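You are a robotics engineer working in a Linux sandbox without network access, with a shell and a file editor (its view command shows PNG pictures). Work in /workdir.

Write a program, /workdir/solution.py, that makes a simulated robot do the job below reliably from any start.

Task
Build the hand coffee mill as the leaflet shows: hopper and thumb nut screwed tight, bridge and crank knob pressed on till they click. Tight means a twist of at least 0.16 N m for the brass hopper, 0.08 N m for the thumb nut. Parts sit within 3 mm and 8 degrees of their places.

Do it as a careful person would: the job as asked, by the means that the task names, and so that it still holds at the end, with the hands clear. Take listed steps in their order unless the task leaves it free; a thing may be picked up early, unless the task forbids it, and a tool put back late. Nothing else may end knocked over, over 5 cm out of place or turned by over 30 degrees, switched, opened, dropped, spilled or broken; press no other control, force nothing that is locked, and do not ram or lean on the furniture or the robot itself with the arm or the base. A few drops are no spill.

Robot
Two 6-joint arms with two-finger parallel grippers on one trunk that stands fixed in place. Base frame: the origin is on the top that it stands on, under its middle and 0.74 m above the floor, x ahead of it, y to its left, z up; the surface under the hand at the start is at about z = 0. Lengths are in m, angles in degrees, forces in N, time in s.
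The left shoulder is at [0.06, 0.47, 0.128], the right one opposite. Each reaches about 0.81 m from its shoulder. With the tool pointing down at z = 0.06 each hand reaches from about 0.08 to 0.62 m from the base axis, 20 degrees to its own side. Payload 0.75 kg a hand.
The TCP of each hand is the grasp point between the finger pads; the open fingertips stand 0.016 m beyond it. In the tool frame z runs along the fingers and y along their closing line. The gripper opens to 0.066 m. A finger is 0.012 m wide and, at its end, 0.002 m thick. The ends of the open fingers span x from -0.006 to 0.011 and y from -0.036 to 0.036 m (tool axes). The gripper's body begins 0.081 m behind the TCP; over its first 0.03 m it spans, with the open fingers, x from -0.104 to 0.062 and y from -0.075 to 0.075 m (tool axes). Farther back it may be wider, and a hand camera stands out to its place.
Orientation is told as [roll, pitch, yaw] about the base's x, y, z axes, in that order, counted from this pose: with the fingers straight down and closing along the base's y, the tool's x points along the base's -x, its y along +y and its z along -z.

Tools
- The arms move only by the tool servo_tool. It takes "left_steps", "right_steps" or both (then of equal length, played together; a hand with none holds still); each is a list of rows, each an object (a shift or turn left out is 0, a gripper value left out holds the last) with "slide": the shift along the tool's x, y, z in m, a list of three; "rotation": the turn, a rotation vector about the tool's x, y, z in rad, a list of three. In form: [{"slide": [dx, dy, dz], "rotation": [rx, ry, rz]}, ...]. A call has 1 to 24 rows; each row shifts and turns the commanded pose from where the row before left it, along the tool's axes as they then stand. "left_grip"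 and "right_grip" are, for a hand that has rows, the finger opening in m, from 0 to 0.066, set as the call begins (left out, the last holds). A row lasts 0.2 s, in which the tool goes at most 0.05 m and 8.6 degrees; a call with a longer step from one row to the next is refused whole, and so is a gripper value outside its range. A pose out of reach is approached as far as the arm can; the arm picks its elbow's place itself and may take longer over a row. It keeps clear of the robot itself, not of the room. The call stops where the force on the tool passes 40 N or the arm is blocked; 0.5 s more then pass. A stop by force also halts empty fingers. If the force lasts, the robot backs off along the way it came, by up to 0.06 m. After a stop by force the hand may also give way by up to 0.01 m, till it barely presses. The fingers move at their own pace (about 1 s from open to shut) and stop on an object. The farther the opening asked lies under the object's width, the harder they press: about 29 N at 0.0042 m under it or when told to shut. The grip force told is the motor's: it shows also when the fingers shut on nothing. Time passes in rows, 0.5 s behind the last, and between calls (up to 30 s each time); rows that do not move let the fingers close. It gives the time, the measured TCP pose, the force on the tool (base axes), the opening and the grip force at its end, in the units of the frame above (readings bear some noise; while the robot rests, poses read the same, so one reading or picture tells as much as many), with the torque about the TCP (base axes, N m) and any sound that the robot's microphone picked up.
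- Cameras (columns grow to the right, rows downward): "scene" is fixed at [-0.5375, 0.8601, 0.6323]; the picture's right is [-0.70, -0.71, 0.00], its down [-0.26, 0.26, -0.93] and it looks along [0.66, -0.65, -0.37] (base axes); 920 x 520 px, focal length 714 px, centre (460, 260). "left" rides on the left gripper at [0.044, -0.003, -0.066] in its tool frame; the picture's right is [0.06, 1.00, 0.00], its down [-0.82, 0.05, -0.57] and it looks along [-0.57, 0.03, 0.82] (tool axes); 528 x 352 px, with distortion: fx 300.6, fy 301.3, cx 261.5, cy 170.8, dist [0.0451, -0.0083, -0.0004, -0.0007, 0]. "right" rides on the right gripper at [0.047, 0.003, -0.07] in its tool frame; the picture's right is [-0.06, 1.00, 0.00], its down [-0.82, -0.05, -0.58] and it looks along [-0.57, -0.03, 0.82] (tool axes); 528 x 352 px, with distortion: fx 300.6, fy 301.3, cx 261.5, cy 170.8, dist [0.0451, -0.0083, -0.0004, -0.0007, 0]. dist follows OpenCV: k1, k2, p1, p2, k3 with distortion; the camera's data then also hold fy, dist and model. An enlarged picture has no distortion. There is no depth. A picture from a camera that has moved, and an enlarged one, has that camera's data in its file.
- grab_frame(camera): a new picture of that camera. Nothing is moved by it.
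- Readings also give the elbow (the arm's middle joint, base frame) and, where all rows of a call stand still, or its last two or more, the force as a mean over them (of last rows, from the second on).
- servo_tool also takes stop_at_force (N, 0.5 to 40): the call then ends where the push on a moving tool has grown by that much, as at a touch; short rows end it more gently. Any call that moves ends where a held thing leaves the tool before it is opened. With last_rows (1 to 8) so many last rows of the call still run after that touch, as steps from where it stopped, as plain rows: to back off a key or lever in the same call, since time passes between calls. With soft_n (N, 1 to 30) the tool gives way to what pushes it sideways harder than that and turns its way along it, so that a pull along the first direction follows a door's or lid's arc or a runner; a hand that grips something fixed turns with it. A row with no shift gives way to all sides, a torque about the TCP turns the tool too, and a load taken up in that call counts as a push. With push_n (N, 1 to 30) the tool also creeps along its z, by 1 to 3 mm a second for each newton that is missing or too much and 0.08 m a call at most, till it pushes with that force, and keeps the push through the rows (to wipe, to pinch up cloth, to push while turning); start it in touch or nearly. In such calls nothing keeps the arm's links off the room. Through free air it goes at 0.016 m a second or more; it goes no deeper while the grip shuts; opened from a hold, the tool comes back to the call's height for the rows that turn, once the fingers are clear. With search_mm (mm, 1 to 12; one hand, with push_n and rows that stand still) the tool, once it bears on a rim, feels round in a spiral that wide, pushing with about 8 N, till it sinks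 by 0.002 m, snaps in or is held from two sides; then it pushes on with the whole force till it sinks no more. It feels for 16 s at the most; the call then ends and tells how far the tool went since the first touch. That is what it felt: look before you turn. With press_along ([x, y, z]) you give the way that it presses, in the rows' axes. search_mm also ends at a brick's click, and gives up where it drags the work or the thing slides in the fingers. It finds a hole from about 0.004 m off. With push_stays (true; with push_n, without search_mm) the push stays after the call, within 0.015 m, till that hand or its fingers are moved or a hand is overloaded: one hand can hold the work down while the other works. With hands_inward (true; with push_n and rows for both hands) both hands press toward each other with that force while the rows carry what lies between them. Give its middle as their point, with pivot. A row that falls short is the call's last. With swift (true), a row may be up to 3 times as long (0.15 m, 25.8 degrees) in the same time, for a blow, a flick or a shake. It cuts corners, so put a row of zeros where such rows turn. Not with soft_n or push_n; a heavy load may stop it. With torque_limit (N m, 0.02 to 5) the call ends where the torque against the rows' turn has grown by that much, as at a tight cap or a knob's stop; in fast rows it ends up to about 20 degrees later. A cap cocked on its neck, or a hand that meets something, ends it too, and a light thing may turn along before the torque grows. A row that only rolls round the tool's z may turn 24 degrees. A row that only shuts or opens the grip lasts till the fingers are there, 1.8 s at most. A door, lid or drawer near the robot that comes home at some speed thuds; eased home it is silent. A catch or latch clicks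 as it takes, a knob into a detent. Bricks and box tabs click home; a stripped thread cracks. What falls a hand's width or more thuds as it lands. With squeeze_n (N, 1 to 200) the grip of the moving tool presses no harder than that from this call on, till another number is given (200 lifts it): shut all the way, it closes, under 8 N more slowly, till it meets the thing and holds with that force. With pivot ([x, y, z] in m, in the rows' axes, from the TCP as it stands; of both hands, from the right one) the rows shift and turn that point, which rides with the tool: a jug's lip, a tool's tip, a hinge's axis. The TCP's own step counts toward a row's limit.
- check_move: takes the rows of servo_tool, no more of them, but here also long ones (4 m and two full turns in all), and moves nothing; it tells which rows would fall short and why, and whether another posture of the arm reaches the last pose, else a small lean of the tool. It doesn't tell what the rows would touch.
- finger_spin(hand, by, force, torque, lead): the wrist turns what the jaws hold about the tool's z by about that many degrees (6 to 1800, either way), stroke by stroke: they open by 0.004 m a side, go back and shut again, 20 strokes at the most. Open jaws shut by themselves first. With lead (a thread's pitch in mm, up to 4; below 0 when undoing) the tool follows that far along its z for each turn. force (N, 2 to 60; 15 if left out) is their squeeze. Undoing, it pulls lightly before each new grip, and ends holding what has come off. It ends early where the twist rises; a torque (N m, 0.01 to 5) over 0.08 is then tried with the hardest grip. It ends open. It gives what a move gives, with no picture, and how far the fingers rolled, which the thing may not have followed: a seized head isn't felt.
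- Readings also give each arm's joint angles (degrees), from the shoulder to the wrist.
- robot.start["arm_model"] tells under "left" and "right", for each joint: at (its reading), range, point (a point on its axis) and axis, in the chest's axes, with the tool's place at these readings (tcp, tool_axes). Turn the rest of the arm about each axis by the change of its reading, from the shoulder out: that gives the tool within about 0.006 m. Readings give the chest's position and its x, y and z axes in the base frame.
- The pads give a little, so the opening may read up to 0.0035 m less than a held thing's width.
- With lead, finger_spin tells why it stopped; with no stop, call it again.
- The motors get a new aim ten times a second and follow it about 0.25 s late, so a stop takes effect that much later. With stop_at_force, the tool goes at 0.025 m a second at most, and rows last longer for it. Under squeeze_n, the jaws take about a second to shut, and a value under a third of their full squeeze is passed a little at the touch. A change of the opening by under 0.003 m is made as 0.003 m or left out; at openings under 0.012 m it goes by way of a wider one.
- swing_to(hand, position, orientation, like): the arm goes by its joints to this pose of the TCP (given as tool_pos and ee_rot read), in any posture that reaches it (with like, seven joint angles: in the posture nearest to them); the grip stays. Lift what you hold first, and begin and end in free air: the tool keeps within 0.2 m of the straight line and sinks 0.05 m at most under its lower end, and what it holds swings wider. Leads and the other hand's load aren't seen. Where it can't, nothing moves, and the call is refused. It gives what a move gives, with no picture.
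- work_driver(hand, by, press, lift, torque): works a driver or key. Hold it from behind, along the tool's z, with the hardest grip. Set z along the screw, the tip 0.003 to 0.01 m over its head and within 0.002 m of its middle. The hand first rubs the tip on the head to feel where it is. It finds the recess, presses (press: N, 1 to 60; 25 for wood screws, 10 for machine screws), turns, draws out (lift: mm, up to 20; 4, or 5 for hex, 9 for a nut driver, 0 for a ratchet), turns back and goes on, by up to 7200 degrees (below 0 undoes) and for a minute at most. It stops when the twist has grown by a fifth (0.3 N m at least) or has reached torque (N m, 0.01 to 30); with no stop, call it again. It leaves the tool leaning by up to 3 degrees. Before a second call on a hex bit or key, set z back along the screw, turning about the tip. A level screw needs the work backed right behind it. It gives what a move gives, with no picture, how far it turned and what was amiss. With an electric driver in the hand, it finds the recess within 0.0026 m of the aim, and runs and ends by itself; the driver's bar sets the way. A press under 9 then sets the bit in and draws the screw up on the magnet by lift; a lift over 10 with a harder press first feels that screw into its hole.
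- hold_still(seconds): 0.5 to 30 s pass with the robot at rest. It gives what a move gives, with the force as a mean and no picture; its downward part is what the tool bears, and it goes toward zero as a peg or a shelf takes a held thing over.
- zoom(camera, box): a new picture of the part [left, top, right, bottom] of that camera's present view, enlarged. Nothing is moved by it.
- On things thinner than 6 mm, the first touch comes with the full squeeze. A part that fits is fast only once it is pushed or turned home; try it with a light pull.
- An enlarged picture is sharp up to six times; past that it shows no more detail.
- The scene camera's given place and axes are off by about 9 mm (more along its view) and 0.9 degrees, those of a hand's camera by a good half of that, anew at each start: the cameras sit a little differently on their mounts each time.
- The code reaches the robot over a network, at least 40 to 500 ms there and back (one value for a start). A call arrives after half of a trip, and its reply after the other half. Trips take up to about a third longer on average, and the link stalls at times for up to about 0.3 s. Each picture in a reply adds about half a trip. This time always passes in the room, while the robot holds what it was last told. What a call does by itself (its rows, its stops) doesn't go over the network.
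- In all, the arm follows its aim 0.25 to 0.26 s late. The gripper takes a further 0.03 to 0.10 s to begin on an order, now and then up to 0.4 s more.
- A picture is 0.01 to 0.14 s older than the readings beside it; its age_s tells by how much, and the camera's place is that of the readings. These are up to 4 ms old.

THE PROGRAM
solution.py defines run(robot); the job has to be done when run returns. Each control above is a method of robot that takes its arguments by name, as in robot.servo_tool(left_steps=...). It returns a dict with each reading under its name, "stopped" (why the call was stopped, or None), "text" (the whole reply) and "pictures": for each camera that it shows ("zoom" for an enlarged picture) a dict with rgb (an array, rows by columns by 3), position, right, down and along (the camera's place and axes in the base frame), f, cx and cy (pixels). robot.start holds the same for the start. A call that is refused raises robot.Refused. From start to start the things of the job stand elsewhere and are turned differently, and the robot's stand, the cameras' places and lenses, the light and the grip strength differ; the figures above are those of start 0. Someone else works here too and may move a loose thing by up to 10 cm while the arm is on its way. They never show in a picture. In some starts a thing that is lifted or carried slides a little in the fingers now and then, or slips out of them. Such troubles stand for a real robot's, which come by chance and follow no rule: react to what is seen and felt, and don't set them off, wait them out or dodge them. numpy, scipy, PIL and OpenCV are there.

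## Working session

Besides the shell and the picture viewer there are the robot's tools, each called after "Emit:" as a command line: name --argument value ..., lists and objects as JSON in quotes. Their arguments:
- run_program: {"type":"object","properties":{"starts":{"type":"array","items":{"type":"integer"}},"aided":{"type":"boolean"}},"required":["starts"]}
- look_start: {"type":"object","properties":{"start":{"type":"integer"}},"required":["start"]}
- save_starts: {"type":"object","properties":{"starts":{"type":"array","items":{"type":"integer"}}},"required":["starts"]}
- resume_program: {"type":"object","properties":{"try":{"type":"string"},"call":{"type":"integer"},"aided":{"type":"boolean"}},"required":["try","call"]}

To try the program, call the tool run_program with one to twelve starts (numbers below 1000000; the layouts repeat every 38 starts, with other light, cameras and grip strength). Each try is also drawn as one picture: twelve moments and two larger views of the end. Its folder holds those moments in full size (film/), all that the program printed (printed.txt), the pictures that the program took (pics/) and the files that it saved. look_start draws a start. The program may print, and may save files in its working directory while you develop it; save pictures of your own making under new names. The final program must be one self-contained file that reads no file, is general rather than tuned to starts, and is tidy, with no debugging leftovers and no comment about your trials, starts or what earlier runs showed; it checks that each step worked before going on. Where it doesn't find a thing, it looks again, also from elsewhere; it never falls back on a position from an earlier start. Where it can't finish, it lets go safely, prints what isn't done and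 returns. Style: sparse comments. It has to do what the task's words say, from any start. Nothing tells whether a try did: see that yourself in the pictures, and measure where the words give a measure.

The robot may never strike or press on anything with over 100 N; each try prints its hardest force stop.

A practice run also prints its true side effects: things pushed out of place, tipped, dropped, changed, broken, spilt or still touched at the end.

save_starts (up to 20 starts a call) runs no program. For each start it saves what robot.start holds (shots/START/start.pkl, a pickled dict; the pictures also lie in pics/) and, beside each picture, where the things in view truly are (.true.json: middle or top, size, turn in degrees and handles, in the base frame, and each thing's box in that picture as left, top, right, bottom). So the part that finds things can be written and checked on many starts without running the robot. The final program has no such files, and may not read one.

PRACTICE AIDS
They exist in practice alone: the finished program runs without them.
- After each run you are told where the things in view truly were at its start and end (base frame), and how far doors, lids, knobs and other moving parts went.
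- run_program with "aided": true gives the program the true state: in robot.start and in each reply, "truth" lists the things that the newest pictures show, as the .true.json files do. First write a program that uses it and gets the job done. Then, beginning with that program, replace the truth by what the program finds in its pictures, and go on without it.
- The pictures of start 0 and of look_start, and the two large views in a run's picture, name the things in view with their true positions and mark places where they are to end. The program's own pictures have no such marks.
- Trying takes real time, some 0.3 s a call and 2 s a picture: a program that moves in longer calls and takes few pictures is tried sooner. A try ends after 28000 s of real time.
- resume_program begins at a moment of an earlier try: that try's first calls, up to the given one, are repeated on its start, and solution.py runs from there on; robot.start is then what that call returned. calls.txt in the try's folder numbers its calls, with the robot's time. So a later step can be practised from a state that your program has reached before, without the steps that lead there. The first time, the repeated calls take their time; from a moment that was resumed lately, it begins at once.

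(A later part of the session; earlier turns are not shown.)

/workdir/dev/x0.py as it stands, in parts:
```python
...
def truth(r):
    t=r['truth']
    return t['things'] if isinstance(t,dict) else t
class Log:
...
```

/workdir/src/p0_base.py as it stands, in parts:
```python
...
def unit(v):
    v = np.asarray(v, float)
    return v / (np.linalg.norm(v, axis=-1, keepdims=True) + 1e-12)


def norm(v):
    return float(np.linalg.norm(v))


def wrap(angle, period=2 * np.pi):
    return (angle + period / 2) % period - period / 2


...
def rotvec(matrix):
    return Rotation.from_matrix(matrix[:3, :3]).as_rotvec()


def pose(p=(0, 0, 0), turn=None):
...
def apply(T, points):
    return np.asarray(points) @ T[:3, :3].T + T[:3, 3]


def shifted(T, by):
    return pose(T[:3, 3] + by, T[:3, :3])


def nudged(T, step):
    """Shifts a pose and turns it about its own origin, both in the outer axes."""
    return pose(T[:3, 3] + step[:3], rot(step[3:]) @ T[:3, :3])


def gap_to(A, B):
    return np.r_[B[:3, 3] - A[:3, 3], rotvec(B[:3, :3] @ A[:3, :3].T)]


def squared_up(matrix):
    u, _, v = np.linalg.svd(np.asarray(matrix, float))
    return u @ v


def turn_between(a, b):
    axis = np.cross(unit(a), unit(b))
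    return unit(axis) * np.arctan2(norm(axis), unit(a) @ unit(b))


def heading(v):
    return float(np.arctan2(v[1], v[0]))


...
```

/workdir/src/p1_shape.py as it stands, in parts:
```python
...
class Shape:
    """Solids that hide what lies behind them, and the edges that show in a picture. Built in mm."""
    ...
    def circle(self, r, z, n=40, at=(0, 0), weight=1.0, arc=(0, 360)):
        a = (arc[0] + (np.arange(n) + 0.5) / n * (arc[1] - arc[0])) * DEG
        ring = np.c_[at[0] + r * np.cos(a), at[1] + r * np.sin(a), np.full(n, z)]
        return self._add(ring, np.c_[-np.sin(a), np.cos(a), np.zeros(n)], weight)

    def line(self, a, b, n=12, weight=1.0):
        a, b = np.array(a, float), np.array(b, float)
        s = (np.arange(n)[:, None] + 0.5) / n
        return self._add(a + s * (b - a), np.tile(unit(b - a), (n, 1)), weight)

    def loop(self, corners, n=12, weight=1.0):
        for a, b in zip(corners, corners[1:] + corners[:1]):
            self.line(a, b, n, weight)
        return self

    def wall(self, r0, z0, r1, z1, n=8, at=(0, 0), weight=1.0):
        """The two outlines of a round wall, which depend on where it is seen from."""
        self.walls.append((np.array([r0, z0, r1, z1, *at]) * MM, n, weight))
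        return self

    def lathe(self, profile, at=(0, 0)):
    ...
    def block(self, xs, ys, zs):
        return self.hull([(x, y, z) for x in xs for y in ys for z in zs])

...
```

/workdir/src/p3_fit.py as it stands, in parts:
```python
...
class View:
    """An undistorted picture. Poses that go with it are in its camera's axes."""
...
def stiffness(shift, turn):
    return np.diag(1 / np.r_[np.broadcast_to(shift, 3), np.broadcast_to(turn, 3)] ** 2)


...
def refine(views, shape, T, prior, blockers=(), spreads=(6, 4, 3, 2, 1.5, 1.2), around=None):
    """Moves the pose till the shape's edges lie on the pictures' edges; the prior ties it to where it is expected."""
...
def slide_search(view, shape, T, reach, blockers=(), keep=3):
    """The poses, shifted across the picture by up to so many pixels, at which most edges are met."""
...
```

```bash
cd /workdir/src; cat > p4_arm.py <<'E'

# ---------------------------------------------------------------- one arm

FINGERS_DOWN = np.diag([-1.0, 1.0, -1.0])
OPEN = 0.066
TIP = 0.016
SAG = np.array([0, 2.35, 1.8, 6.4, 2.0, 0]) * DEG
PLAY = np.array([0.22, 0.7, 0.6, 0.14, 0.2, 0.38]) * DEG
GAIN = np.array([43, 265, 227, 10.4, 37, 10.4])
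ERROR_SIZES = np.r_[np.array([1.5, 1.2, 1.2, 4, 4, 4]) * DEG, [4 * MM] * 3, [0.45 * DEG] * 3, np.array([1.0, 1.5, 2.0, 2.0]) * DEG]


class Trouble(Exception):
    pass


def hand_turn(facing, lean=0.0):
    """The tool's axes: the camera looks toward `facing`, and the fingers lean that way from straight down."""
    return rot(EZ * facing) @ rot(-EY * lean) @ FINGERS_DOWN


class Arm:
    """Kinematics and motion. Poses are true ones: the errors learnt from pictures are taken into account."""

    def __init__(self, robot, side):
        self.robot, self.side = robot, side
        self.sign = 1 if side == 'left' else -1
        start, used = robot.start, [0, 1, 3, 4, 5, 6]
        model = start['arm_model'][side]
        chest = pose(start['chest position'], squared_up(np.transpose(start['chest axes'])))
        self.q0 = np.array(model['at'])[used] * DEG
        self.limits = np.array(model['range'])[used] * DEG
        self.pivots = apply(chest, np.array(model['point'])[used])
        self.axes = unit(np.array(model['axis'])[used]) @ chest[:3, :3].T
        self.home = chest @ pose(model['tcp'], squared_up(np.transpose(model['tool_axes'])))
        self.shoulder = self.pivots[1]
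        picture = start['pictures'][side]
        self.told_mount = inv(self.home) @ View(picture).told
        self.lens = picture['f'], np.array([picture['cx'], picture['cy']]), np.array(picture['rgb'].shape[1::-1])
        self.errors = np.zeros(16)
        self.q, self.gap, self.force, self.reply = self.q0.copy(), start[side + '_finger_gap'], np.zeros(3), start
        self.lag = np.zeros(6)
        self.drift = np.zeros((6, 2))
        self.drift_doubt = np.tile(np.diag([0.2, 0.1]) ** 2 * DEG ** 2, (6, 1, 1))
        self.aim = self.chain(self.q - SAG * self.load(self.q))[0]
        self.held = None

    def chain(self, q):
        R, t = np.eye(3), np.zeros(3)
        axes, pivots = np.empty((6, 3)), np.empty((6, 3))
        for j in range(6):
            axes[j], pivots[j] = R @ self.axes[j], R @ self.pivots[j] + t
            R = R @ rot(self.axes[j] * (q[j] - self.q0[j]))
            t = pivots[j] - R @ self.pivots[j]
        T = pose(t, R) @ self.home
        return T, np.vstack([np.cross(axes, T[:3, 3] - pivots).T, axes.T]), pivots

    def load(self, q):
        T, J, _ = self.chain(q)
        return J.T @ np.r_[-EZ, 0.1 * T[1, 2], -0.1 * T[0, 2], 0]

    def bend(self, q):
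        return self.errors[:6] + np.r_[0, self.errors[12:], 0] * self.load(q)

    def tool(self, q=None):
        q = self.q if q is None else q
        return self.chain(q + self.bend(q))[0]

    @property
    def mount(self):
        return self.told_mount @ pose(self.errors[6:9], self.errors[9:12])

    def invert(self, T, q):
        q = q.copy()
        for _ in range(25):
            now, J, _ = self.chain(q)
            miss = gap_to(now, T)
            if abs(miss).max() < 1e-6:
                return q
            step = np.linalg.solve(J.T @ J + 1e-7 * np.eye(6), J.T @ miss)
            q += step / max(1, abs(step).max() / 0.5)
        return None

    def solve(self, T, near=None):
        """The motor angles for a true pose, or None."""
        if near is None:
            wrist = T[:3, 3] - 0.2 * T[:3, 2] - self.shoulder
            if norm(wrist) > 0.6:
                return None
            near = np.array([0, 0, 100, 0, 75, 0]) * DEG
            near[0] = wrap(self.q0[0] + self.axes[0, 2] * (heading(wrist) - heading(self.pivots[4] - self.shoulder)))
            seed = self.chain(near)[0]
            near[5] = rotvec(seed.T[:3, :3] @ rot(turn_between(T[:3, 2], seed[:3, 2])) @ T[:3, :3])[2] * (self.axes[5] @ self.home[:3, 2])
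            q = self.solve(T, near)
            if q is not None:
                q[5] = wrap(q[5])
            return q
        q = self.invert(T, near + self.bend(near))
        return None if q is None else q - self.bend(q - self.errors[:6])

    def room(self, q):
        """The least angle left to a joint's end or to a stretched or flipped posture."""
        if q is None:
            return -1.0
        return float(min((q - self.limits[:, 0]).min(), (self.limits[:, 1] - q).min(), q[2] - 22 * DEG, q[4] - 12 * DEG))

    def read(self, reply):
        side = self.side
        if side + '_tool_pos' in reply:
            turn = Rotation.from_euler('xyz', reply[side + '_ee_rot'], degrees=True).as_matrix() @ FINGERS_DOWN
            q = np.array(reply[side + '_joint angles'])[[0, 1, 3, 4, 5, 6]] * DEG
            fine = self.invert(pose(reply[side + '_tool_pos'], turn), q)
            self.q = fine if fine is not None and abs(fine - q).max() < DEG else q
            self.gap, self.force, self.reply = reply[side + '_finger_gap'], np.array(reply[side + '_ft_force']), reply

    def aim_for(self, q, lag):
        return q - SAG * self.load(q) - self.drift[:, 0] + (PLAY + self.drift[:, 1]) * lag

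    def send(self, aims, grip=None, **options):
        """Plays commanded joint angles, one a row. Returns why the arm stopped, if it did."""
        rows = []
        for q in aims:
            T = self.chain(q)[0]
            first, gap = self.aim, gap_to(self.aim, T)
            parts = int(max(norm(gap[:3]) / 0.048, norm(gap[3:]) / (8.3 * DEG))) + 1
            for k in range(1, parts + 1):
                step = inv(self.aim) @ nudged(first, gap * k / parts)
                self.aim = self.aim @ step
                rows.append({'slide': step[:3, 3].tolist(), 'rotation': rotvec(step).tolist()})
        if grip is not None:
            options[self.side + '_grip'] = float(np.clip(grip, 0, OPEN))
        rows = rows or [{'slide': [0.0, 0.0, 0.0]}]
        for first in range(0, len(rows), 24):
            reply = self.robot.servo_tool(**{self.side + '_steps': rows[first:first + 24]}, **options)
            options.pop(self.side + '_grip', None)
            self.read(reply)
            if reply['stopped'] or 'short' in reply['text']:
                self.resync()
                return reply['stopped'] or 'fell short'
        return None

    def resync(self):
        self.aim, self.lag = self.chain(self.q)[0], np.zeros(6)

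    def play(self, path, grip=None, learn=True, **options):
        """Follows motor angles, leading each joint by its friction, and then takes the lead off so that it rests."""
        aims, before, start = [], self.q, self.q
        for q in path:
            self.lag = np.clip(self.lag + (q - before) / (0.03 * DEG), -1, 1)
            aims.append(self.aim_for(q, self.lag))
            before = q
        lag, self.lag = self.lag, np.zeros(6)
        stop = self.send(aims + aims[-1:] * 2 + [self.aim_for(before, self.lag)], grip, **options)
        if learn and not stop:
            self.learn(self.q - before, lag, abs(before - start).max())
        return stop

    def learn(self, miss, lag, travel):
        for j in np.flatnonzero(abs(lag) > 0.99):
            doubt = self.drift_doubt[j] + np.diag([0.03 * DEG + min(0.01 * travel, 0.2 * DEG), 0.01 * DEG]) ** 2
            h = np.array([1, -lag[j]])
            gain = doubt @ h / (h @ doubt @ h + (0.05 * DEG) ** 2)
            self.drift[j] += gain * np.clip(miss[j], -0.6 * DEG, 0.6 * DEG)
            self.drift_doubt[j] = doubt - np.outer(gain, h @ doubt)

    @staticmethod
    def timing(rows):
        n = int(np.ceil(rows + min(2.0, 1.5 * rows)))
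        speed = np.minimum(np.minimum(np.arange(n) + 0.5, n - 0.5 - np.arange(n)), 2.5)
        return np.cumsum(speed) / speed.sum()

    def straight(self, T, speed=0.1, start=None):
        q = self.q if start is None else start
        first = self.tool(q)
        gap, path = gap_to(first, T), []
        for s in self.timing(max(norm(gap[:3]) / (0.2 * speed), norm(gap[3:]) / (6.5 * DEG), 0.01)):
            q = self.solve(nudged(first, gap * s), q)
            if self.room(q) < -8 * DEG or (q < self.limits[:, 0]).any() or (q > self.limits[:, 1]).any():
                raise Trouble('a pose is out of reach of the %s arm' % self.side)
            path.append(q)
        return path

    def move(self, T, speed=0.1, grip=None, **options):
        return self.play(self.straight(T, speed), grip, **options)

    def settle(self, T, within=0.4 * MM, tries=6):
        """Corrects the rest position till the fingertips are that close to the pose."""
        for _ in range(tries):
            if self.miss(T) < within:
                break
            if self.play(self.straight(T, 0.05)):
                break
        return self.miss(T)

    def miss(self, T):
        gap = gap_to(self.tool(), T)
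        return max(norm(gap[:3] * (1, 1, 0.6)), 0.06 * norm(gap[3:]))

    def grip(self, opening, **options):
        return self.send([], opening, **options)

    def look(self, target=None, size=None):
        """A picture that just holds a ball of that size at the target; else the whole view."""
        f, centre, full = self.lens
        box = np.r_[0, 0, full]
        if target is not None:
            p = apply(inv(self.tool() @ self.mount), target)
            half = np.clip(f * size / 2 / max(p[2], 0.02), full[1] / 12, full[1] / 2) * np.array([full[0] / full[1], 1])
            middle = np.clip(centre + f * p[:2] / max(p[2], 0.02), half, full - half)
            box = np.r_[middle - half, middle + half]
        return self.snap(box)

    def snap(self, box):
        view = View(self.robot.zoom(camera=self.side, box=[int(round(v)) for v in box])['pictures']['zoom'])
        q = self.invert(view.told @ inv(self.told_mount), self.q)
        if q is not None and abs(q - self.q).max() < 2 * DEG:
            self.q = q
        view.arm, view.q, view.gap = self, self.q, self.gap
        return view

    def camera(self, q=None):
        return self.tool(q) @ self.mount

    def pose_to_see(self, target, facing, lean, distance):
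        turn = hand_turn(facing, lean)
        eye = np.asarray(target) - turn @ self.mount[:3, 2] * distance
        return pose(eye - turn @ self.mount[:3, 3], turn)

E
cat > p5_calib.py <<'E'

# ---------------------------------------------------------------- learning the arms' errors

def skew(v):
    return np.array([[0, -v[2], v[1]], [v[2], 0, -v[0]], [-v[1], v[0], 0]])


class Calibration:
    """Joint, bending and camera errors of both arms, fitted to sightings of the case and of the fingertips."""

    def __init__(self, arms):
        self.arms, self.sightings, self.tips, self.stands = arms, [], {}, []

    @property
    def case(self):
        x, y, yaw = self.stands[-1]
        return pose((x, y, 0), EZ * yaw)

    def new_stand(self, T):
        self.stands.append(np.array([T[0, 3], T[1, 3], heading(T[:3, 0])]))

    def add(self, view, fit):
        doubt = np.linalg.inv(fit.firmness + stiffness(0.02, 0.2)) + np.linalg.inv(stiffness(0.35 * MM, 0.15 * DEG))
        self.sightings.append((view.arm, view.q, fit.T, np.linalg.inv(doubt), len(self.stands) - 1))
        self.solve()

    def solve(self):
        for _ in range(4):
            n = 32 + 3 * len(self.stands)
            H, g = np.eye(n) * 1e-2, np.zeros(n)
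            for k, arm in enumerate(self.arms):
                own = np.arange(16 * k, 16 * k + 16)
                H[own, own] += ERROR_SIZES ** -2
                g[own] -= arm.errors / ERROR_SIZES ** 2
                if arm in self.tips:
                    seen, firmness = self.tips[arm]
                    J = np.block([[np.eye(3), -skew(seen[:3, 3])], [np.zeros((3, 3)), np.eye(3)]])
                    miss = gap_to(seen, inv(arm.mount))
                    H[np.ix_(own[6:12], own[6:12])] += J.T @ firmness @ J
                    g[own[6:12]] += J.T @ firmness @ miss
            for arm, q, seen, firmness, stand in self.sightings:
                tool, rates, _ = arm.chain(q + arm.bend(q))
                camera = tool @ arm.mount
                back, where = camera[:3, :3].T, camera @ seen
                rates[:3] += np.cross(rates[3:].T, where[:3, 3] - tool[:3, 3]).T
                J, k = np.zeros((6, n)), 16 * self.arms.index(arm)
                J[:, k:k + 6] = np.vstack([back @ rates[:3], back @ rates[3:]])
                J[:, k + 6:k + 12] = np.block([[np.eye(3), -skew(seen[:3, 3])], [np.zeros((3, 3)), np.eye(3)]])
                J[:, k + 12:k + 16] = J[:, k + 1:k + 5] * arm.load(q)[1:5]
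                J[:3, 32 + 3 * stand:34 + 3 * stand], J[3:, 34 + 3 * stand] = -back[:, :2], -back[:, 2]
                x, y, yaw = self.stands[stand]
                miss = gap_to(seen, inv(camera) @ pose((x, y, 0), EZ * yaw))
                miss[3:] -= back[:, 2] * np.round(miss[3:] @ back[:, 2] / (np.pi / 2)) * np.pi / 2
                weight = firmness / (1 + miss @ firmness @ miss / 60) if len(self.sightings) > 12 else firmness
                H += J.T @ weight @ J
                g += J.T @ weight @ miss
            step = np.linalg.solve(H, g)
            for k, arm in enumerate(self.arms):
                arm.errors = arm.errors + step[16 * k:16 * k + 16]
            self.stands = list(np.array(self.stands).reshape(-1, 3) + step[32:].reshape(-1, 3))

E
cat > p2_parts.py <<'E'

# ---------------------------------------------------------------- the kit

def square(half, z):
    return [(-half, -half, z), (half, -half, z), (half, half, z), (-half, half, z)]


def case_shape(front=True):
    s = Shape()
    s.block((-61.6, 61.6), (-61.6, 61.6), (0, 12)).loop(square(61.6, 12.1), 10).loop(square(61.6, 0.4), 10, 0.6)
    s.block((-56, 56), (-56, 56), (54, 74)).loop(square(56, 74), 16).loop(square(56, 54), 10, 0.6)
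    for x, y, _ in square(1, 0):
        s.line((56 * x, 56 * y, 54), (56 * x, 56 * y, 74), 4).line((51.9 * x, 51.9 * y, 12), (51.9 * x, 51.9 * y, 54), 6)
    a, b, c, d = square(51.9, 12.1)
    s.line(b, c, 10).line(c, d, 10).line(d, a, 10)
    if front:
        s.block((-51.9, -28.6), (-51.9, 51.9), (12, 54)).block((28.6, 51.9), (-51.9, 51.9), (12, 54))
        s.block((-29, 29), (40, 51.9), (12, 54))
        for x in (-1, 1):
            s.line((51.9 * x, -51.9, 12.1), (28.6 * x, -51.9, 12.1), 4).line((28.6 * x, -51.9, 12), (28.6 * x, -51.9, 54), 8)
    else:
        s.block((-51.9, 51.9), (-51.9, 51.9), (12, 54)).line(a, b, 10)
    rim = [(34, 74), (34, 78), (26.2, 78), (26.2, 86.7), (23.9, 86.7), (23.9, 77.5), (11.3, 77.5), (11.3, 74.05)]
    s.lathe(rim).circle(4.2, 74.05, 16).wall(26.2, 78, 26.2, 86.7, 3)
    for r, z in rim:
        s.circle(r, z + 0.05, 36 if r > 20 else 20, weight=0.5 if z in (78, 77.5) and r < 30 else 1)
    return s


CASE, PLAIN_CASE = case_shape(), case_shape(False)

E
cat > ../dev/build.py <<'E'
import glob,sys
src=''.join(open(f).read() for f in sorted(glob.glob('/workdir/src/p*.py')))
if len(sys.argv)>1:
    src+='\n\nimport sys; sys.path.insert(0,"/workdir/dev")\nfrom x0 import Log,truth\n'+open(sys.argv[1]).read()
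open('/workdir/solution.py','w').write(src.rstrip()+'\n')
compile(src,'solution.py','exec')
E
cat > ../dev/t1.py <<'E'
import pickle
np.set_printoptions(precision=2,suppress=True,linewidth=200)
def swing(arm,T):
    q1=arm.solve(T)
    if arm.room(q1)<0: print('no',T[:3,3]); return False
    q0=arm.q; a=arm.tool(); path=[]
    n=max(norm(T[:3,3]-a[:3,3])/0.04,abs(q1-q0).max()/(7*DEG),norm(gap_to(a,T)[3:])/(7*DEG))
    for s in arm.timing(n):
        q=q0+s*(q1-q0); X=arm.tool(q); X[2,3]=max(X[2,3],a[2,3]+s*(T[2,3]-a[2,3])); qq=arm.solve(X,q); path.append(q if qq is None else qq)
    st=arm.play(path)
    if st: print('STOP',st)
    return True
def run(robot):
    robot=Log(robot)
    T=truth(robot.start); names={}
    for t in T: names.setdefault(t['name'],t)
    t=names['mill case']; Tc=pose(np.array(t['centre'])*[1,1,0],EZ*t['yaw']*DEG)
    arms=[Arm(robot,'left'),Arm(robot,'right')]; cal=Calibration(arms); cal.new_stand(Tc)
    park=lambda a:swing(a,pose((0.27,0.36*a.sign,0.25),hand_turn(-a.sign*0.5)))
    park(arms[1]); keep=[]
    for arm in arms:
        for facing,lean,dist in [(60,10,.26),(5,10,.25),(-30,25,.25),(110,5,.24),(170,-10,.25),(60,35,.27),(60,-10,.2),(30,0,.18)]:
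            P=arm.pose_to_see(Tc[:3,3]+EZ*0.06,-arm.sign*facing*DEG,lean*DEG,dist)
            if not swing(arm,P): continue
            m0=gap_to(arm.tool(),P)
            v=arm.look(Tc[:3,3]+EZ*0.05,0.17); E=inv(arm.camera())@cal.case
            fs=[refine([v],CASE,T1,stiffness(0.02,0.1),spreads=(12,10,8,6,5,4,3,2,1.5,1.2)) for sc,T1 in slide_search(v,CASE,E,70)]
            f=max(fs,key=lambda f:f.score); g=gap_to(E,f.T); cal.add(v,f)
            print(arm.side,facing,lean,'miss',m0[:3]/MM,'score',round(f.score,2),'innov',g[:3]/MM,g[3:]/DEG)
        print(arm.errors[:6]/DEG,arm.errors[6:9]/MM,arm.errors[9:]/DEG,cal.stands,arm.drift.T/DEG)
        rng=np.random.default_rng(0)
        for i in range(10):
            P=pose(np.array([0.19,0,0.2])+rng.uniform(-.02,.02,3),hand_turn(-arm.sign*70*DEG+rng.uniform(-.3,.3)))
            if i==0: swing(arm,P)
            else: arm.move(P)
            ms=[arm.miss(P)]
            for k in range(5):
                if ms[-1]<0.3*MM: break
                ms.append(arm.settle(P,0.3*MM,1))
            P2=shifted(P,-0.02*EZ); arm.move(P2,0.03); g=gap_to(arm.tool(),P2)
            print(np.array(ms)/MM,'down',g[:3]/MM,g[3:]/DEG,arm.force)
        print(arm.drift.T/DEG)
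        swing(arm,pose((0.15,0.2*arm.sign,0.22),hand_turn(-arm.sign*0.5)))
        for g in (0.066,0.05,0.035,0.02,0.066):
            arm.grip(g); v=arm.snap([110,20,418,225]); keep.append(('fingers',arm.side,robot.n,arm.gap,arm.mount))
        for n in (['ball bearing','cone burr','ring burr','brass hopper','grounds drawer','spindle'] if arm.sign>0 else ['hopper lid','spacer','crank','bearing bridge','thumb nut','crank knob']):
            t=names[n]; c=np.array(t['centre']); f0=heading(c-arm.shoulder)
            for df,lean in [(0,-20),(0,10),(50,30),(-60,0),(-20,38)]:
                d=0.19 if max(t['size'])>0.05 else 0.16
                if n=='spindle':
                    c=np.array(t['centre'])+EZ*(0.05 if df in(0,50) else -0.0); d=0.14 if df in (0,50) else 0.24; lean=max(lean,15)+(10 if df==0 and lean>0 else 0)
                P=arm.pose_to_see(c,f0+df*DEG,lean*DEG,d+(0.03 if lean>20 else 0))
                if not swing(arm,pose(np.r_[P[:2,3],0.2],P[:3,:3])): continue
                try: arm.move(P)
                except Trouble: continue
                v=arm.look(c,(max(t['size']) if n!='spindle' or d>0.2 else 0.03)*1.15+0.012); keep.append((n,arm.side,robot.n,arm.gap,arm.camera()))
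                arm.move(pose(np.r_[P[:2,3],0.2],P[:3,:3]),0.2)
        park(arm)
    pickle.dump(keep,open('keep.pkl','wb'))
E
cd ..; python3 dev/build.py dev/t1.py
```

```text
(no output)
```

Emit:
run_program --starts '[14]' --aided true

```text
start 14: the program crashed; ended at 11 s after 5 calls; force stops 0; side effects: none; picture: runs/008_start14/film.png
truly, at the start (base frame, m): mill case middle [0.332, -0.009, 0.045], turned 43.0 degrees; grounds drawer middle [0.245, 0.271, 0.029], turned -90.0 degrees; ball bearing middle [0.173, 0.213, 0.004], turned 102.0 degrees; ball bearing middle [0.225, 0.183, 0.013], turned -171.0 degrees; spindle middle [0.445, 0.348, 0.074], turned -90.0 degrees; cone burr middle [0.479, 0.391, 0.019], turned 158.0 degrees; ring burr middle [0.496, 0.234, 0.022], turned 116.0 degrees; hopper lid middle [0.27, -0.262, 0.015], turned 105.0 degrees; spacer middle [0.081, -0.3, 0.004], turned -41.0 degrees; crank middle [0.336, -0.197, 0.022], turned 2.0 degrees; brass hopper middle [0.403, 0.252, 0.04], turned -73.0 degrees; bearing bridge middle [0.159, -0.158, 0.007], turned 100.0 degrees; thumb nut middle [0.363, -0.305, 0.017], turned 18.0 degrees; crank knob middle [0.42, -0.382, 0.025], turned 144.0 degrees; crank board middle [0.371, -0.256, 0.008], turned -87.0 degrees; burr board middle [0.359, 0.263, 0.017], turned -90.0 degrees
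truly, at the end (base frame, m): mill case middle [0.332, -0.009, 0.045], turned 43.0 degrees; grounds drawer middle [0.245, 0.271, 0.029], turned -90.0 degrees; ball bearing middle [0.173, 0.213, 0.004], turned 102.0 degrees; spindle middle [0.445, 0.348, 0.074], turned -90.0 degrees; cone burr middle [0.479, 0.391, 0.019], turned 158.0 degrees; ring burr middle [0.496, 0.234, 0.022], turned 116.0 degrees; hopper lid middle [0.27, -0.262, 0.015], turned 105.0 degrees; spacer middle [0.081, -0.3, 0.004], turned -41.0 degrees; crank middle [0.336, -0.197, 0.022], turned 2.0 degrees; brass hopper middle [0.403, 0.252, 0.04], turned -73.0 degrees; bearing bridge middle [0.159, -0.158, 0.007], turned 100.0 degrees; thumb nut middle [0.363, -0.305, 0.017], turned 18.0 degrees; crank knob middle [0.42, -0.382, 0.025], turned 144.0 degrees; crank board middle [0.371, -0.256, 0.008], turned -87.0 degrees; burr board middle [0.359, 0.263, 0.017], turned -90.0 degrees; mill leaflet middle [0.63, -0.275, 0.133], turned -90.0 degrees
left 60 10 miss [-0.82 -0.6   1.  ] score 0.79 innov [7.14 4.82 0.69] [-0.67  0.07  1.2 ]
left 5 10 miss [ 0.21  0.88 -0.84] score 0.78 innov [ 1.35 -3.98 -3.75] [ 0.13 -0.48 -0.23]
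no [ 0.21 -0.08  0.14]
Traceback (most recent call last):
  File "solution.py", line 674, in run
    if not swing(arm,P): continue
           ~~~~~^^^^^^^
  File "solution.py", line 660, in swing
    st=arm.play(path)
  File "solution.py", line 510, in play
    stop = self.send(aims + aims[-1:] * 2 + [self.aim_for(before, self.lag)], grip, **options)
  File "solution.py", line 486, in send
    rows.append({'slide': step[:3, 3].tolist(), 'rotation': rotvec(step).tolist()})
                                                            ~~~~~~^^^^^^
  File "solution.py", line 32, in rotvec
    return Rotation.from_matrix(matrix[:3, :3]).as_rotvec()
           ~~~~~~~~~~~~~~~~~~~~^^^^^^^^^^^^^^^^
  File "scipy/spatial/transform/_rotation.pyx", line 1143, in scipy.spatial.transform._rotation.Rotation.from_matrix
ValueError: Non-positive determinant (left-handed or null coordinate frame) in rotation matrix 0: [[ 7.88e+09 -2.46e+09 -9.78e+08]
 [-2.46e+09  7.69e+08  3.05e+08]
 [-9.78e+08  3.05e+08  1.21e+08]].
```

```bash
cd /workdir; python3 - <<'E'
s=open('src/p4_arm.py').read()
s=s.replace("""                step = inv(self.aim) @ nudged(first, gap * k / parts)
                self.aim = self.aim @ step
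""","""                goal = nudged(first, gap * k / parts)
                step, self.aim = inv(self.aim) @ goal, goal
""")
open('src/p4_arm.py','w').write(s)
E
python3 dev/build.py dev/t1.py
```

```text
(no output)
```

Emit:
run_program --starts '[14]' --aided true

```text
start 14: the program ran to its end; ended at 851 s after 433 calls; force stops 1, the hardest at 42 N; side effects: none; picture: runs/009_start14/film.png
truly, at the start (base frame, m): mill case middle [0.332, -0.009, 0.045], turned 43.0 degrees; grounds drawer middle [0.245, 0.271, 0.029], turned -90.0 degrees; ball bearing middle [0.173, 0.213, 0.004], turned 102.0 degrees; ball bearing middle [0.225, 0.183, 0.013], turned -171.0 degrees; spindle middle [0.445, 0.348, 0.074], turned -90.0 degrees; cone burr middle [0.479, 0.391, 0.019], turned 158.0 degrees; ring burr middle [0.496, 0.234, 0.022], turned 116.0 degrees; hopper lid middle [0.27, -0.262, 0.015], turned 105.0 degrees; spacer middle [0.081, -0.3, 0.004], turned -41.0 degrees; crank middle [0.336, -0.197, 0.022], turned 2.0 degrees; brass hopper middle [0.403, 0.252, 0.04], turned -73.0 degrees; bearing bridge middle [0.159, -0.158, 0.007], turned 100.0 degrees; thumb nut middle [0.363, -0.305, 0.017], turned 18.0 degrees; crank knob middle [0.42, -0.382, 0.025], turned 144.0 degrees; crank board middle [0.371, -0.256, 0.008], turned -87.0 degrees; burr board middle [0.359, 0.263, 0.017], turned -90.0 degrees
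truly, at the end (base frame, m): mill case middle [0.332, -0.009, 0.045], turned 43.0 degrees; grounds drawer middle [0.245, 0.27, 0.029], turned -90.0 degrees; ball bearing middle [0.173, 0.213, 0.004], turned 102.0 degrees; ball bearing middle [0.225, 0.183, 0.013], turned -171.0 degrees; spindle middle [0.444, 0.348, 0.074], turned -89.0 degrees; cone burr middle [0.479, 0.391, 0.019], turned 158.0 degrees; ring burr middle [0.496, 0.234, 0.022], turned 116.0 degrees; hopper lid middle [0.27, -0.262, 0.015], turned 105.0 degrees; spacer middle [0.081, -0.3, 0.004], turned -41.0 degrees; crank middle [0.336, -0.197, 0.022], turned 2.0 degrees; brass hopper middle [0.406, 0.246, 0.04], turned -85.0 degrees; bearing bridge middle [0.159, -0.158, 0.007], turned 100.0 degrees; thumb nut middle [0.363, -0.305, 0.017], turned 18.0 degrees; crank knob middle [0.42, -0.382, 0.025], turned 144.0 degrees; burr board middle [0.359, 0.263, 0.017], turned -90.0 degrees; crank board middle [0.371, -0.256, 0.008], turned -87.0 degrees
.16 -0.3 ]
right 60 -10 miss [-1.86 -0.39  3.05] score 0.78 innov [-0.03  0.28 -0.12] [-0.12 -0.08  0.01]
right 30 0 miss [ 0.95 -1.38  3.41] score 0.8 innov [-0.02 -0.27 -0.38] [ 0.02 -0.15 -0.01]
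[-0.62  0.09  0.3   1.16  0.99 -2.41] [-1.43 -2.34 11.84] [ 0.04  0.27  0.17 -0.23 -0.19 -0.69  0.11] [array([ 0.33, -0.01,  0.74])] [[ 0.01  0.59 -0.32  0.03  0.18  0.11]
 [ 0.05 -0.17 -0.14 -0.05 -0.19 -0.07]]
[2.51 1.28 0.97 1.26 0.64 1.95] down [0.16 0.85 1.28] [ 0.33 -0.02 -0.03] [ 0.4  0.9 -1.6]
[1.99 1.23 1.94 1.21 1.46 2.47] down [ 0.45 -0.33 -0.64] [-0.15 -0.06 -0.  ] [ 3.3 12.7  3.3]
[2.61 1.28 0.7  1.34 0.78 1.62] down [-0.12 -0.17  1.03] [0.02 0.05 0.09] [ 5.4 16.7  5.4]
[1.4  3.3  0.86 1.63 1.06 0.3 ] down [-0.71 -2.22 -1.22] [-0.31  0.1  -0.06] [3.4 9.3 3.8]
[2.18 0.64 1.17 0.53 0.79 0.55] down [-0.42 -1.23 -0.67] [-0.12  0.08  0.05] [1.2 4.6 1. ]
[1.05 1.57 1.22 0.67 1.34 0.78] down [-0.48  0.73  0.42] [ 0.02  0.11 -0.01] [-0.7 -1.8 -1.6]
[0.93 0.62 1.05 2.82 0.81 0.55] down [ 0.36 -0.75 -0.96] [-0.22 -0.04 -0.25] [2.5 8.4 2.8]
[1.83 1.67 1.68 0.25] down [-0.44 -0.52  0.08] [-0.15  0.16  0.03] [ 2.2 10.3  3.2]
[1.5  2.29 1.43 0.61 0.76 1.54] down [ 0.2   0.83 -0.95] [0.03 0.1  0.05] [-0.7 -3.5 -3.3]
[1.51 1.91 2.3  1.48 2.95 2.45] down [-0.41  1.49  0.16] [ 0.17  0.06 -0.02] [-3.2 -9.9 -4.7]
[[-0.   -0.15  0.43 -0.08 -0.08 -0.12]
 [ 0.05  0.18 -0.23  0.02 -0.24 -0.15]]
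STOP stopped in row 7 (right hand): the arm was blocked (upper arm on something outside); the commanded pose is now the measured one
STOP stopped in row 4 (right hand): the arm was blocked (upper arm on something outside); the commanded pose is now the measured one
STOP stopped in row 5 (right hand): the arm was blocked (upper arm on something outside); the commanded pose is now the measured one
STOP stopped in row 6 (right hand): the arm was blocked (upper arm on something outside); the commanded pose is now the measured one
STOP stopped in row 9 (right hand): the force on the tool passed its limit at 42 N (the readings are from after the stop); the commanded pose is now the measured one
STOP stopped in row 10 (right hand): the arm was blocked (upper arm on something outside); the commanded pose is now the measured one
STOP stopped in row 8 (right hand): the arm was blocked (upper arm on something outside); the commanded pose is now the measured one
STOP stopped in row 10 (right hand): the arm was blocked (upper arm on something outside); the commanded pose is now the measured one
```

```bash
cd /workdir; cat runs/009*/printed.txt
```

```text
left 60 10 miss [-0.82 -0.6   1.  ] score 0.79 innov [7.14 4.82 0.69] [-0.67  0.07  1.2 ]
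left 5 10 miss [ 0.01  0.68 -0.43] score 0.78 innov [ 1.41 -3.98 -3.65] [ 0.13 -0.47 -0.24]
no [ 0.21 -0.08  0.14]
left 110 5 miss [ 1.48 -0.25  1.81] score 0.79 innov [0.36 0.14 0.16] [ 0.21 -0.18 -0.28]
no [0.4  0.01 0.21]
left 60 35 miss [-1.16  2.29 -4.08] score 0.74 innov [0.96 0.34 0.01] [-0.1   0.46  0.75]
left 60 -10 miss [-0.51  0.41  2.75] score 0.78 innov [-0.08 -0.39 -0.28] [ 0.03 -0.02 -0.05]
left 30 0 miss [ 1.11 -1.85  3.13] score 0.77 innov [ 0.01 -0.02 -0.61] [-0.01 -0.05 -0.1 ]
[-0.01  0.35 -0.24  1.01  0.83  0.18] [-6.75 -0.99 -0.33] [-0.33  0.09  0.15 -0.28  0.31  0.19  0.61] [array([ 0.33, -0.01,  0.74])] [[-0.09  0.38  0.11  0.23 -0.07 -0.01]
 [ 0.04 -0.13 -0.28  0.01 -0.16 -0.09]]
[2.09 2.89 1.1  0.83 0.92 0.58] down [ 0.73 -1.22  0.83] [-0.25 -0.09 -0.11] [-1.   2.  -2.7]
[0.92 0.71 0.63 0.92 1.   1.67] down [-0.3  -0.51  1.22] [-0.35 -0.11 -0.08] [-2.   8.4 -3.4]
[1.39 0.97 0.46 1.12 0.41 1.32] down [0.18 0.92 1.11] [ 0.17 -0.08  0.04] [  3.3 -11.4   2.6]
[2.25 0.67 3.21 1.77 1.05 2.08] down [ 0.23  1.07 -2.37] [ 0.34  0.14 -0.01] [-1.9  8.2 -3.8]
[1.38 1.36 0.76 1.46 0.45 1.71] down [ 0.1  -0.72 -1.21] [-0.02  0.09 -0.04] [ 0.2  0.8 -2. ]
[2.1  1.3  1.41 1.55 1.47 1.01] down [-0.4  -0.1  -0.66] [0.07 0.14 0.05] [-0.4  5.  -2.6]
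[2.48 1.72 1.27 0.54 1.96 1.25] down [ 1.03 -0.32 -0.51] [ 0.03 -0.01  0.06] [-3.6  8.9 -5.3]
[1.58 1.44 1.26 0.85 0.92 0.28] down [-0.83  0.43  0.23] [ 0.14 -0.08 -0.06] [ 0.9 -4.5  0.8]
[1.11 1.37 0.4  0.92 0.7  0.91] down [ 1.1  -1.11  1.28] [-0.42  0.09 -0.11] [-1.4  6.2 -5.1]
[1.09 0.97 1.27 0.98 0.85 0.96] down [-0.64  0.28 -0.36] [ 0.24 -0.06 -0.23] [ 0.3  1.6 -1.9]
[[-0.12  0.14  0.09  0.01 -0.09  0.03]
 [ 0.05 -0.08 -0.44 -0.1  -0.3  -0.19]]
no [0.48 0.25 0.2 ]
right 60 10 miss [-0.04 -0.66  3.37] score 0.81 innov [-6.15 14.08 -7.07] [-1.3  -1.99  0.27]
right 5 10 miss [-1.15 -0.04 -1.94] score 0.82 innov [ 6.73 -6.5  -2.33] [ 0.42  0.22 -0.44]
no [0.2  0.07 0.14]
right 110 5 miss [0.9  0.7  2.67] score 0.81 innov [0.93 1.79 0.66] [0.05 0.48 0.37]
no [ 0.41 -0.03  0.22]
right 60 35 miss [ 0.01  0.01 -2.8 ] score 0.75 innov [-0.74 -0.49 -1.85] [-0.22 -0.16 -0.3 ]
right 60 -10 miss [-1.86 -0.39  3.05] score 0.78 innov [-0.03  0.28 -0.12] [-0.12 -0.08  0.01]
right 30 0 miss [ 0.95 -1.38  3.41] score 0.8 innov [-0.02 -0.27 -0.38] [ 0.02 -0.15 -0.01]
[-0.62  0.09  0.3   1.16  0.99 -2.41] [-1.43 -2.34 11.84] [ 0.04  0.27  0.17 -0.23 -0.19 -0.69  0.11] [array([ 0.33, -0.01,  0.74])] [[ 0.01  0.59 -0.32  0.03  0.18  0.11]
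 [ 0.05 -0.17 -0.14 -0.05 -0.19 -0.07]]
[2.51 1.28 0.97 1.26 0.64 1.95] down [0.16 0.85 1.28] [ 0.33 -0.02 -0.03] [ 0.4  0.9 -1.6]
[1.99 1.23 1.94 1.21 1.46 2.47] down [ 0.45 -0.33 -0.64] [-0.15 -0.06 -0.  ] [ 3.3 12.7  3.3]
[2.61 1.28 0.7  1.34 0.78 1.62] down [-0.12 -0.17  1.03] [0.02 0.05 0.09] [ 5.4 16.7  5.4]
[1.4  3.3  0.86 1.63 1.06 0.3 ] down [-0.71 -2.22 -1.22] [-0.31  0.1  -0.06] [3.4 9.3 3.8]
[2.18 0.64 1.17 0.53 0.79 0.55] down [-0.42 -1.23 -0.67] [-0.12  0.08  0.05] [1.2 4.6 1. ]
[1.05 1.57 1.22 0.67 1.34 0.78] down [-0.48  0.73  0.42] [ 0.02  0.11 -0.01] [-0.7 -1.8 -1.6]
[0.93 0.62 1.05 2.82 0.81 0.55] down [ 0.36 -0.75 -0.96] [-0.22 -0.04 -0.25] [2.5 8.4 2.8]
[1.83 1.67 1.68 0.25] down [-0.44 -0.52  0.08] [-0.15  0.16  0.03] [ 2.2 10.3  3.2]
[1.5  2.29 1.43 0.61 0.76 1.54] down [ 0.2   0.83 -0.95] [0.03 0.1  0.05] [-0.7 -3.5 -3.3]
[1.51 1.91 2.3  1.48 2.95 2.45] down [-0.41  1.49  0.16] [ 0.17  0.06 -0.02] [-3.2 -9.9 -4.7]
[[-0.   -0.15  0.43 -0.08 -0.08 -0.12]
 [ 0.05  0.18 -0.23  0.02 -0.24 -0.15]]
STOP stopped in row 7 (right hand): the arm was blocked (upper arm on something outside); the commanded pose is now the measured one
STOP stopped in row 4 (right hand): the arm was blocked (upper arm on something outside); the commanded pose is now the measured one
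STOP stopped in row 5 (right hand): the arm was blocked (upper arm on something outside); the commanded pose is now the measured one
STOP stopped in row 6 (right hand): the arm was blocked (upper arm on something outside); the commanded pose is now the measured one
STOP stopped in row 9 (right hand): the force on the tool passed its limit at 42 N (the readings are from after the stop); the commanded pose is now the measured one
STOP stopped in row 10 (right hand): the arm was blocked (upper arm on something outside); the commanded pose is now the measured one
STOP stopped in row 8 (right hand): the arm was blocked (upper arm on something outside); the commanded pose is now the measured one
STOP stopped in row 10 (right hand): the arm was blocked (upper arm on something outside); the commanded pose is now the measured one
```

```bash
cd /workdir; ls; ls src dev runs; wc -l src/*.py dev/*.py
```

```text
dev
pics
runs
shots
solution.py
src
start0
tab.py
dev:
__pycache__
a1.py
a10.py
a2.py
a3.py
a4.py
a5.py
a6.py
a7.py
a8.py
a9.py
build.py
cal7.pkl
case.pkl
mont.py
t1.py
vz.py
x0.py

runs:
002_start1
004_start0
005_start1000
006_start1000
007_start13
008_start14
009_start14

src:
p0_base.py
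p1_shape.py
p2_parts.py
p3_fit.py
p4_arm.py
p5_calib.py
   85 src/p0_base.py
  100 src/p1_shape.py
   31 src/p2_parts.py
  141 src/p3_fit.py
  228 src/p4_arm.py
   61 src/p5_calib.py
   14 dev/a1.py
   16 dev/a10.py
    6 dev/a2.py
   37 dev/a3.py
   23 dev/a4.py
   38 dev/a5.py
    6 dev/a6.py
   44 dev/a7.py
   31 dev/a8.py
   12 dev/a9.py
    6 dev/build.py
   18 dev/mont.py
   59 dev/t1.py
   40 dev/vz.py
   67 dev/x0.py
 1063 total
```

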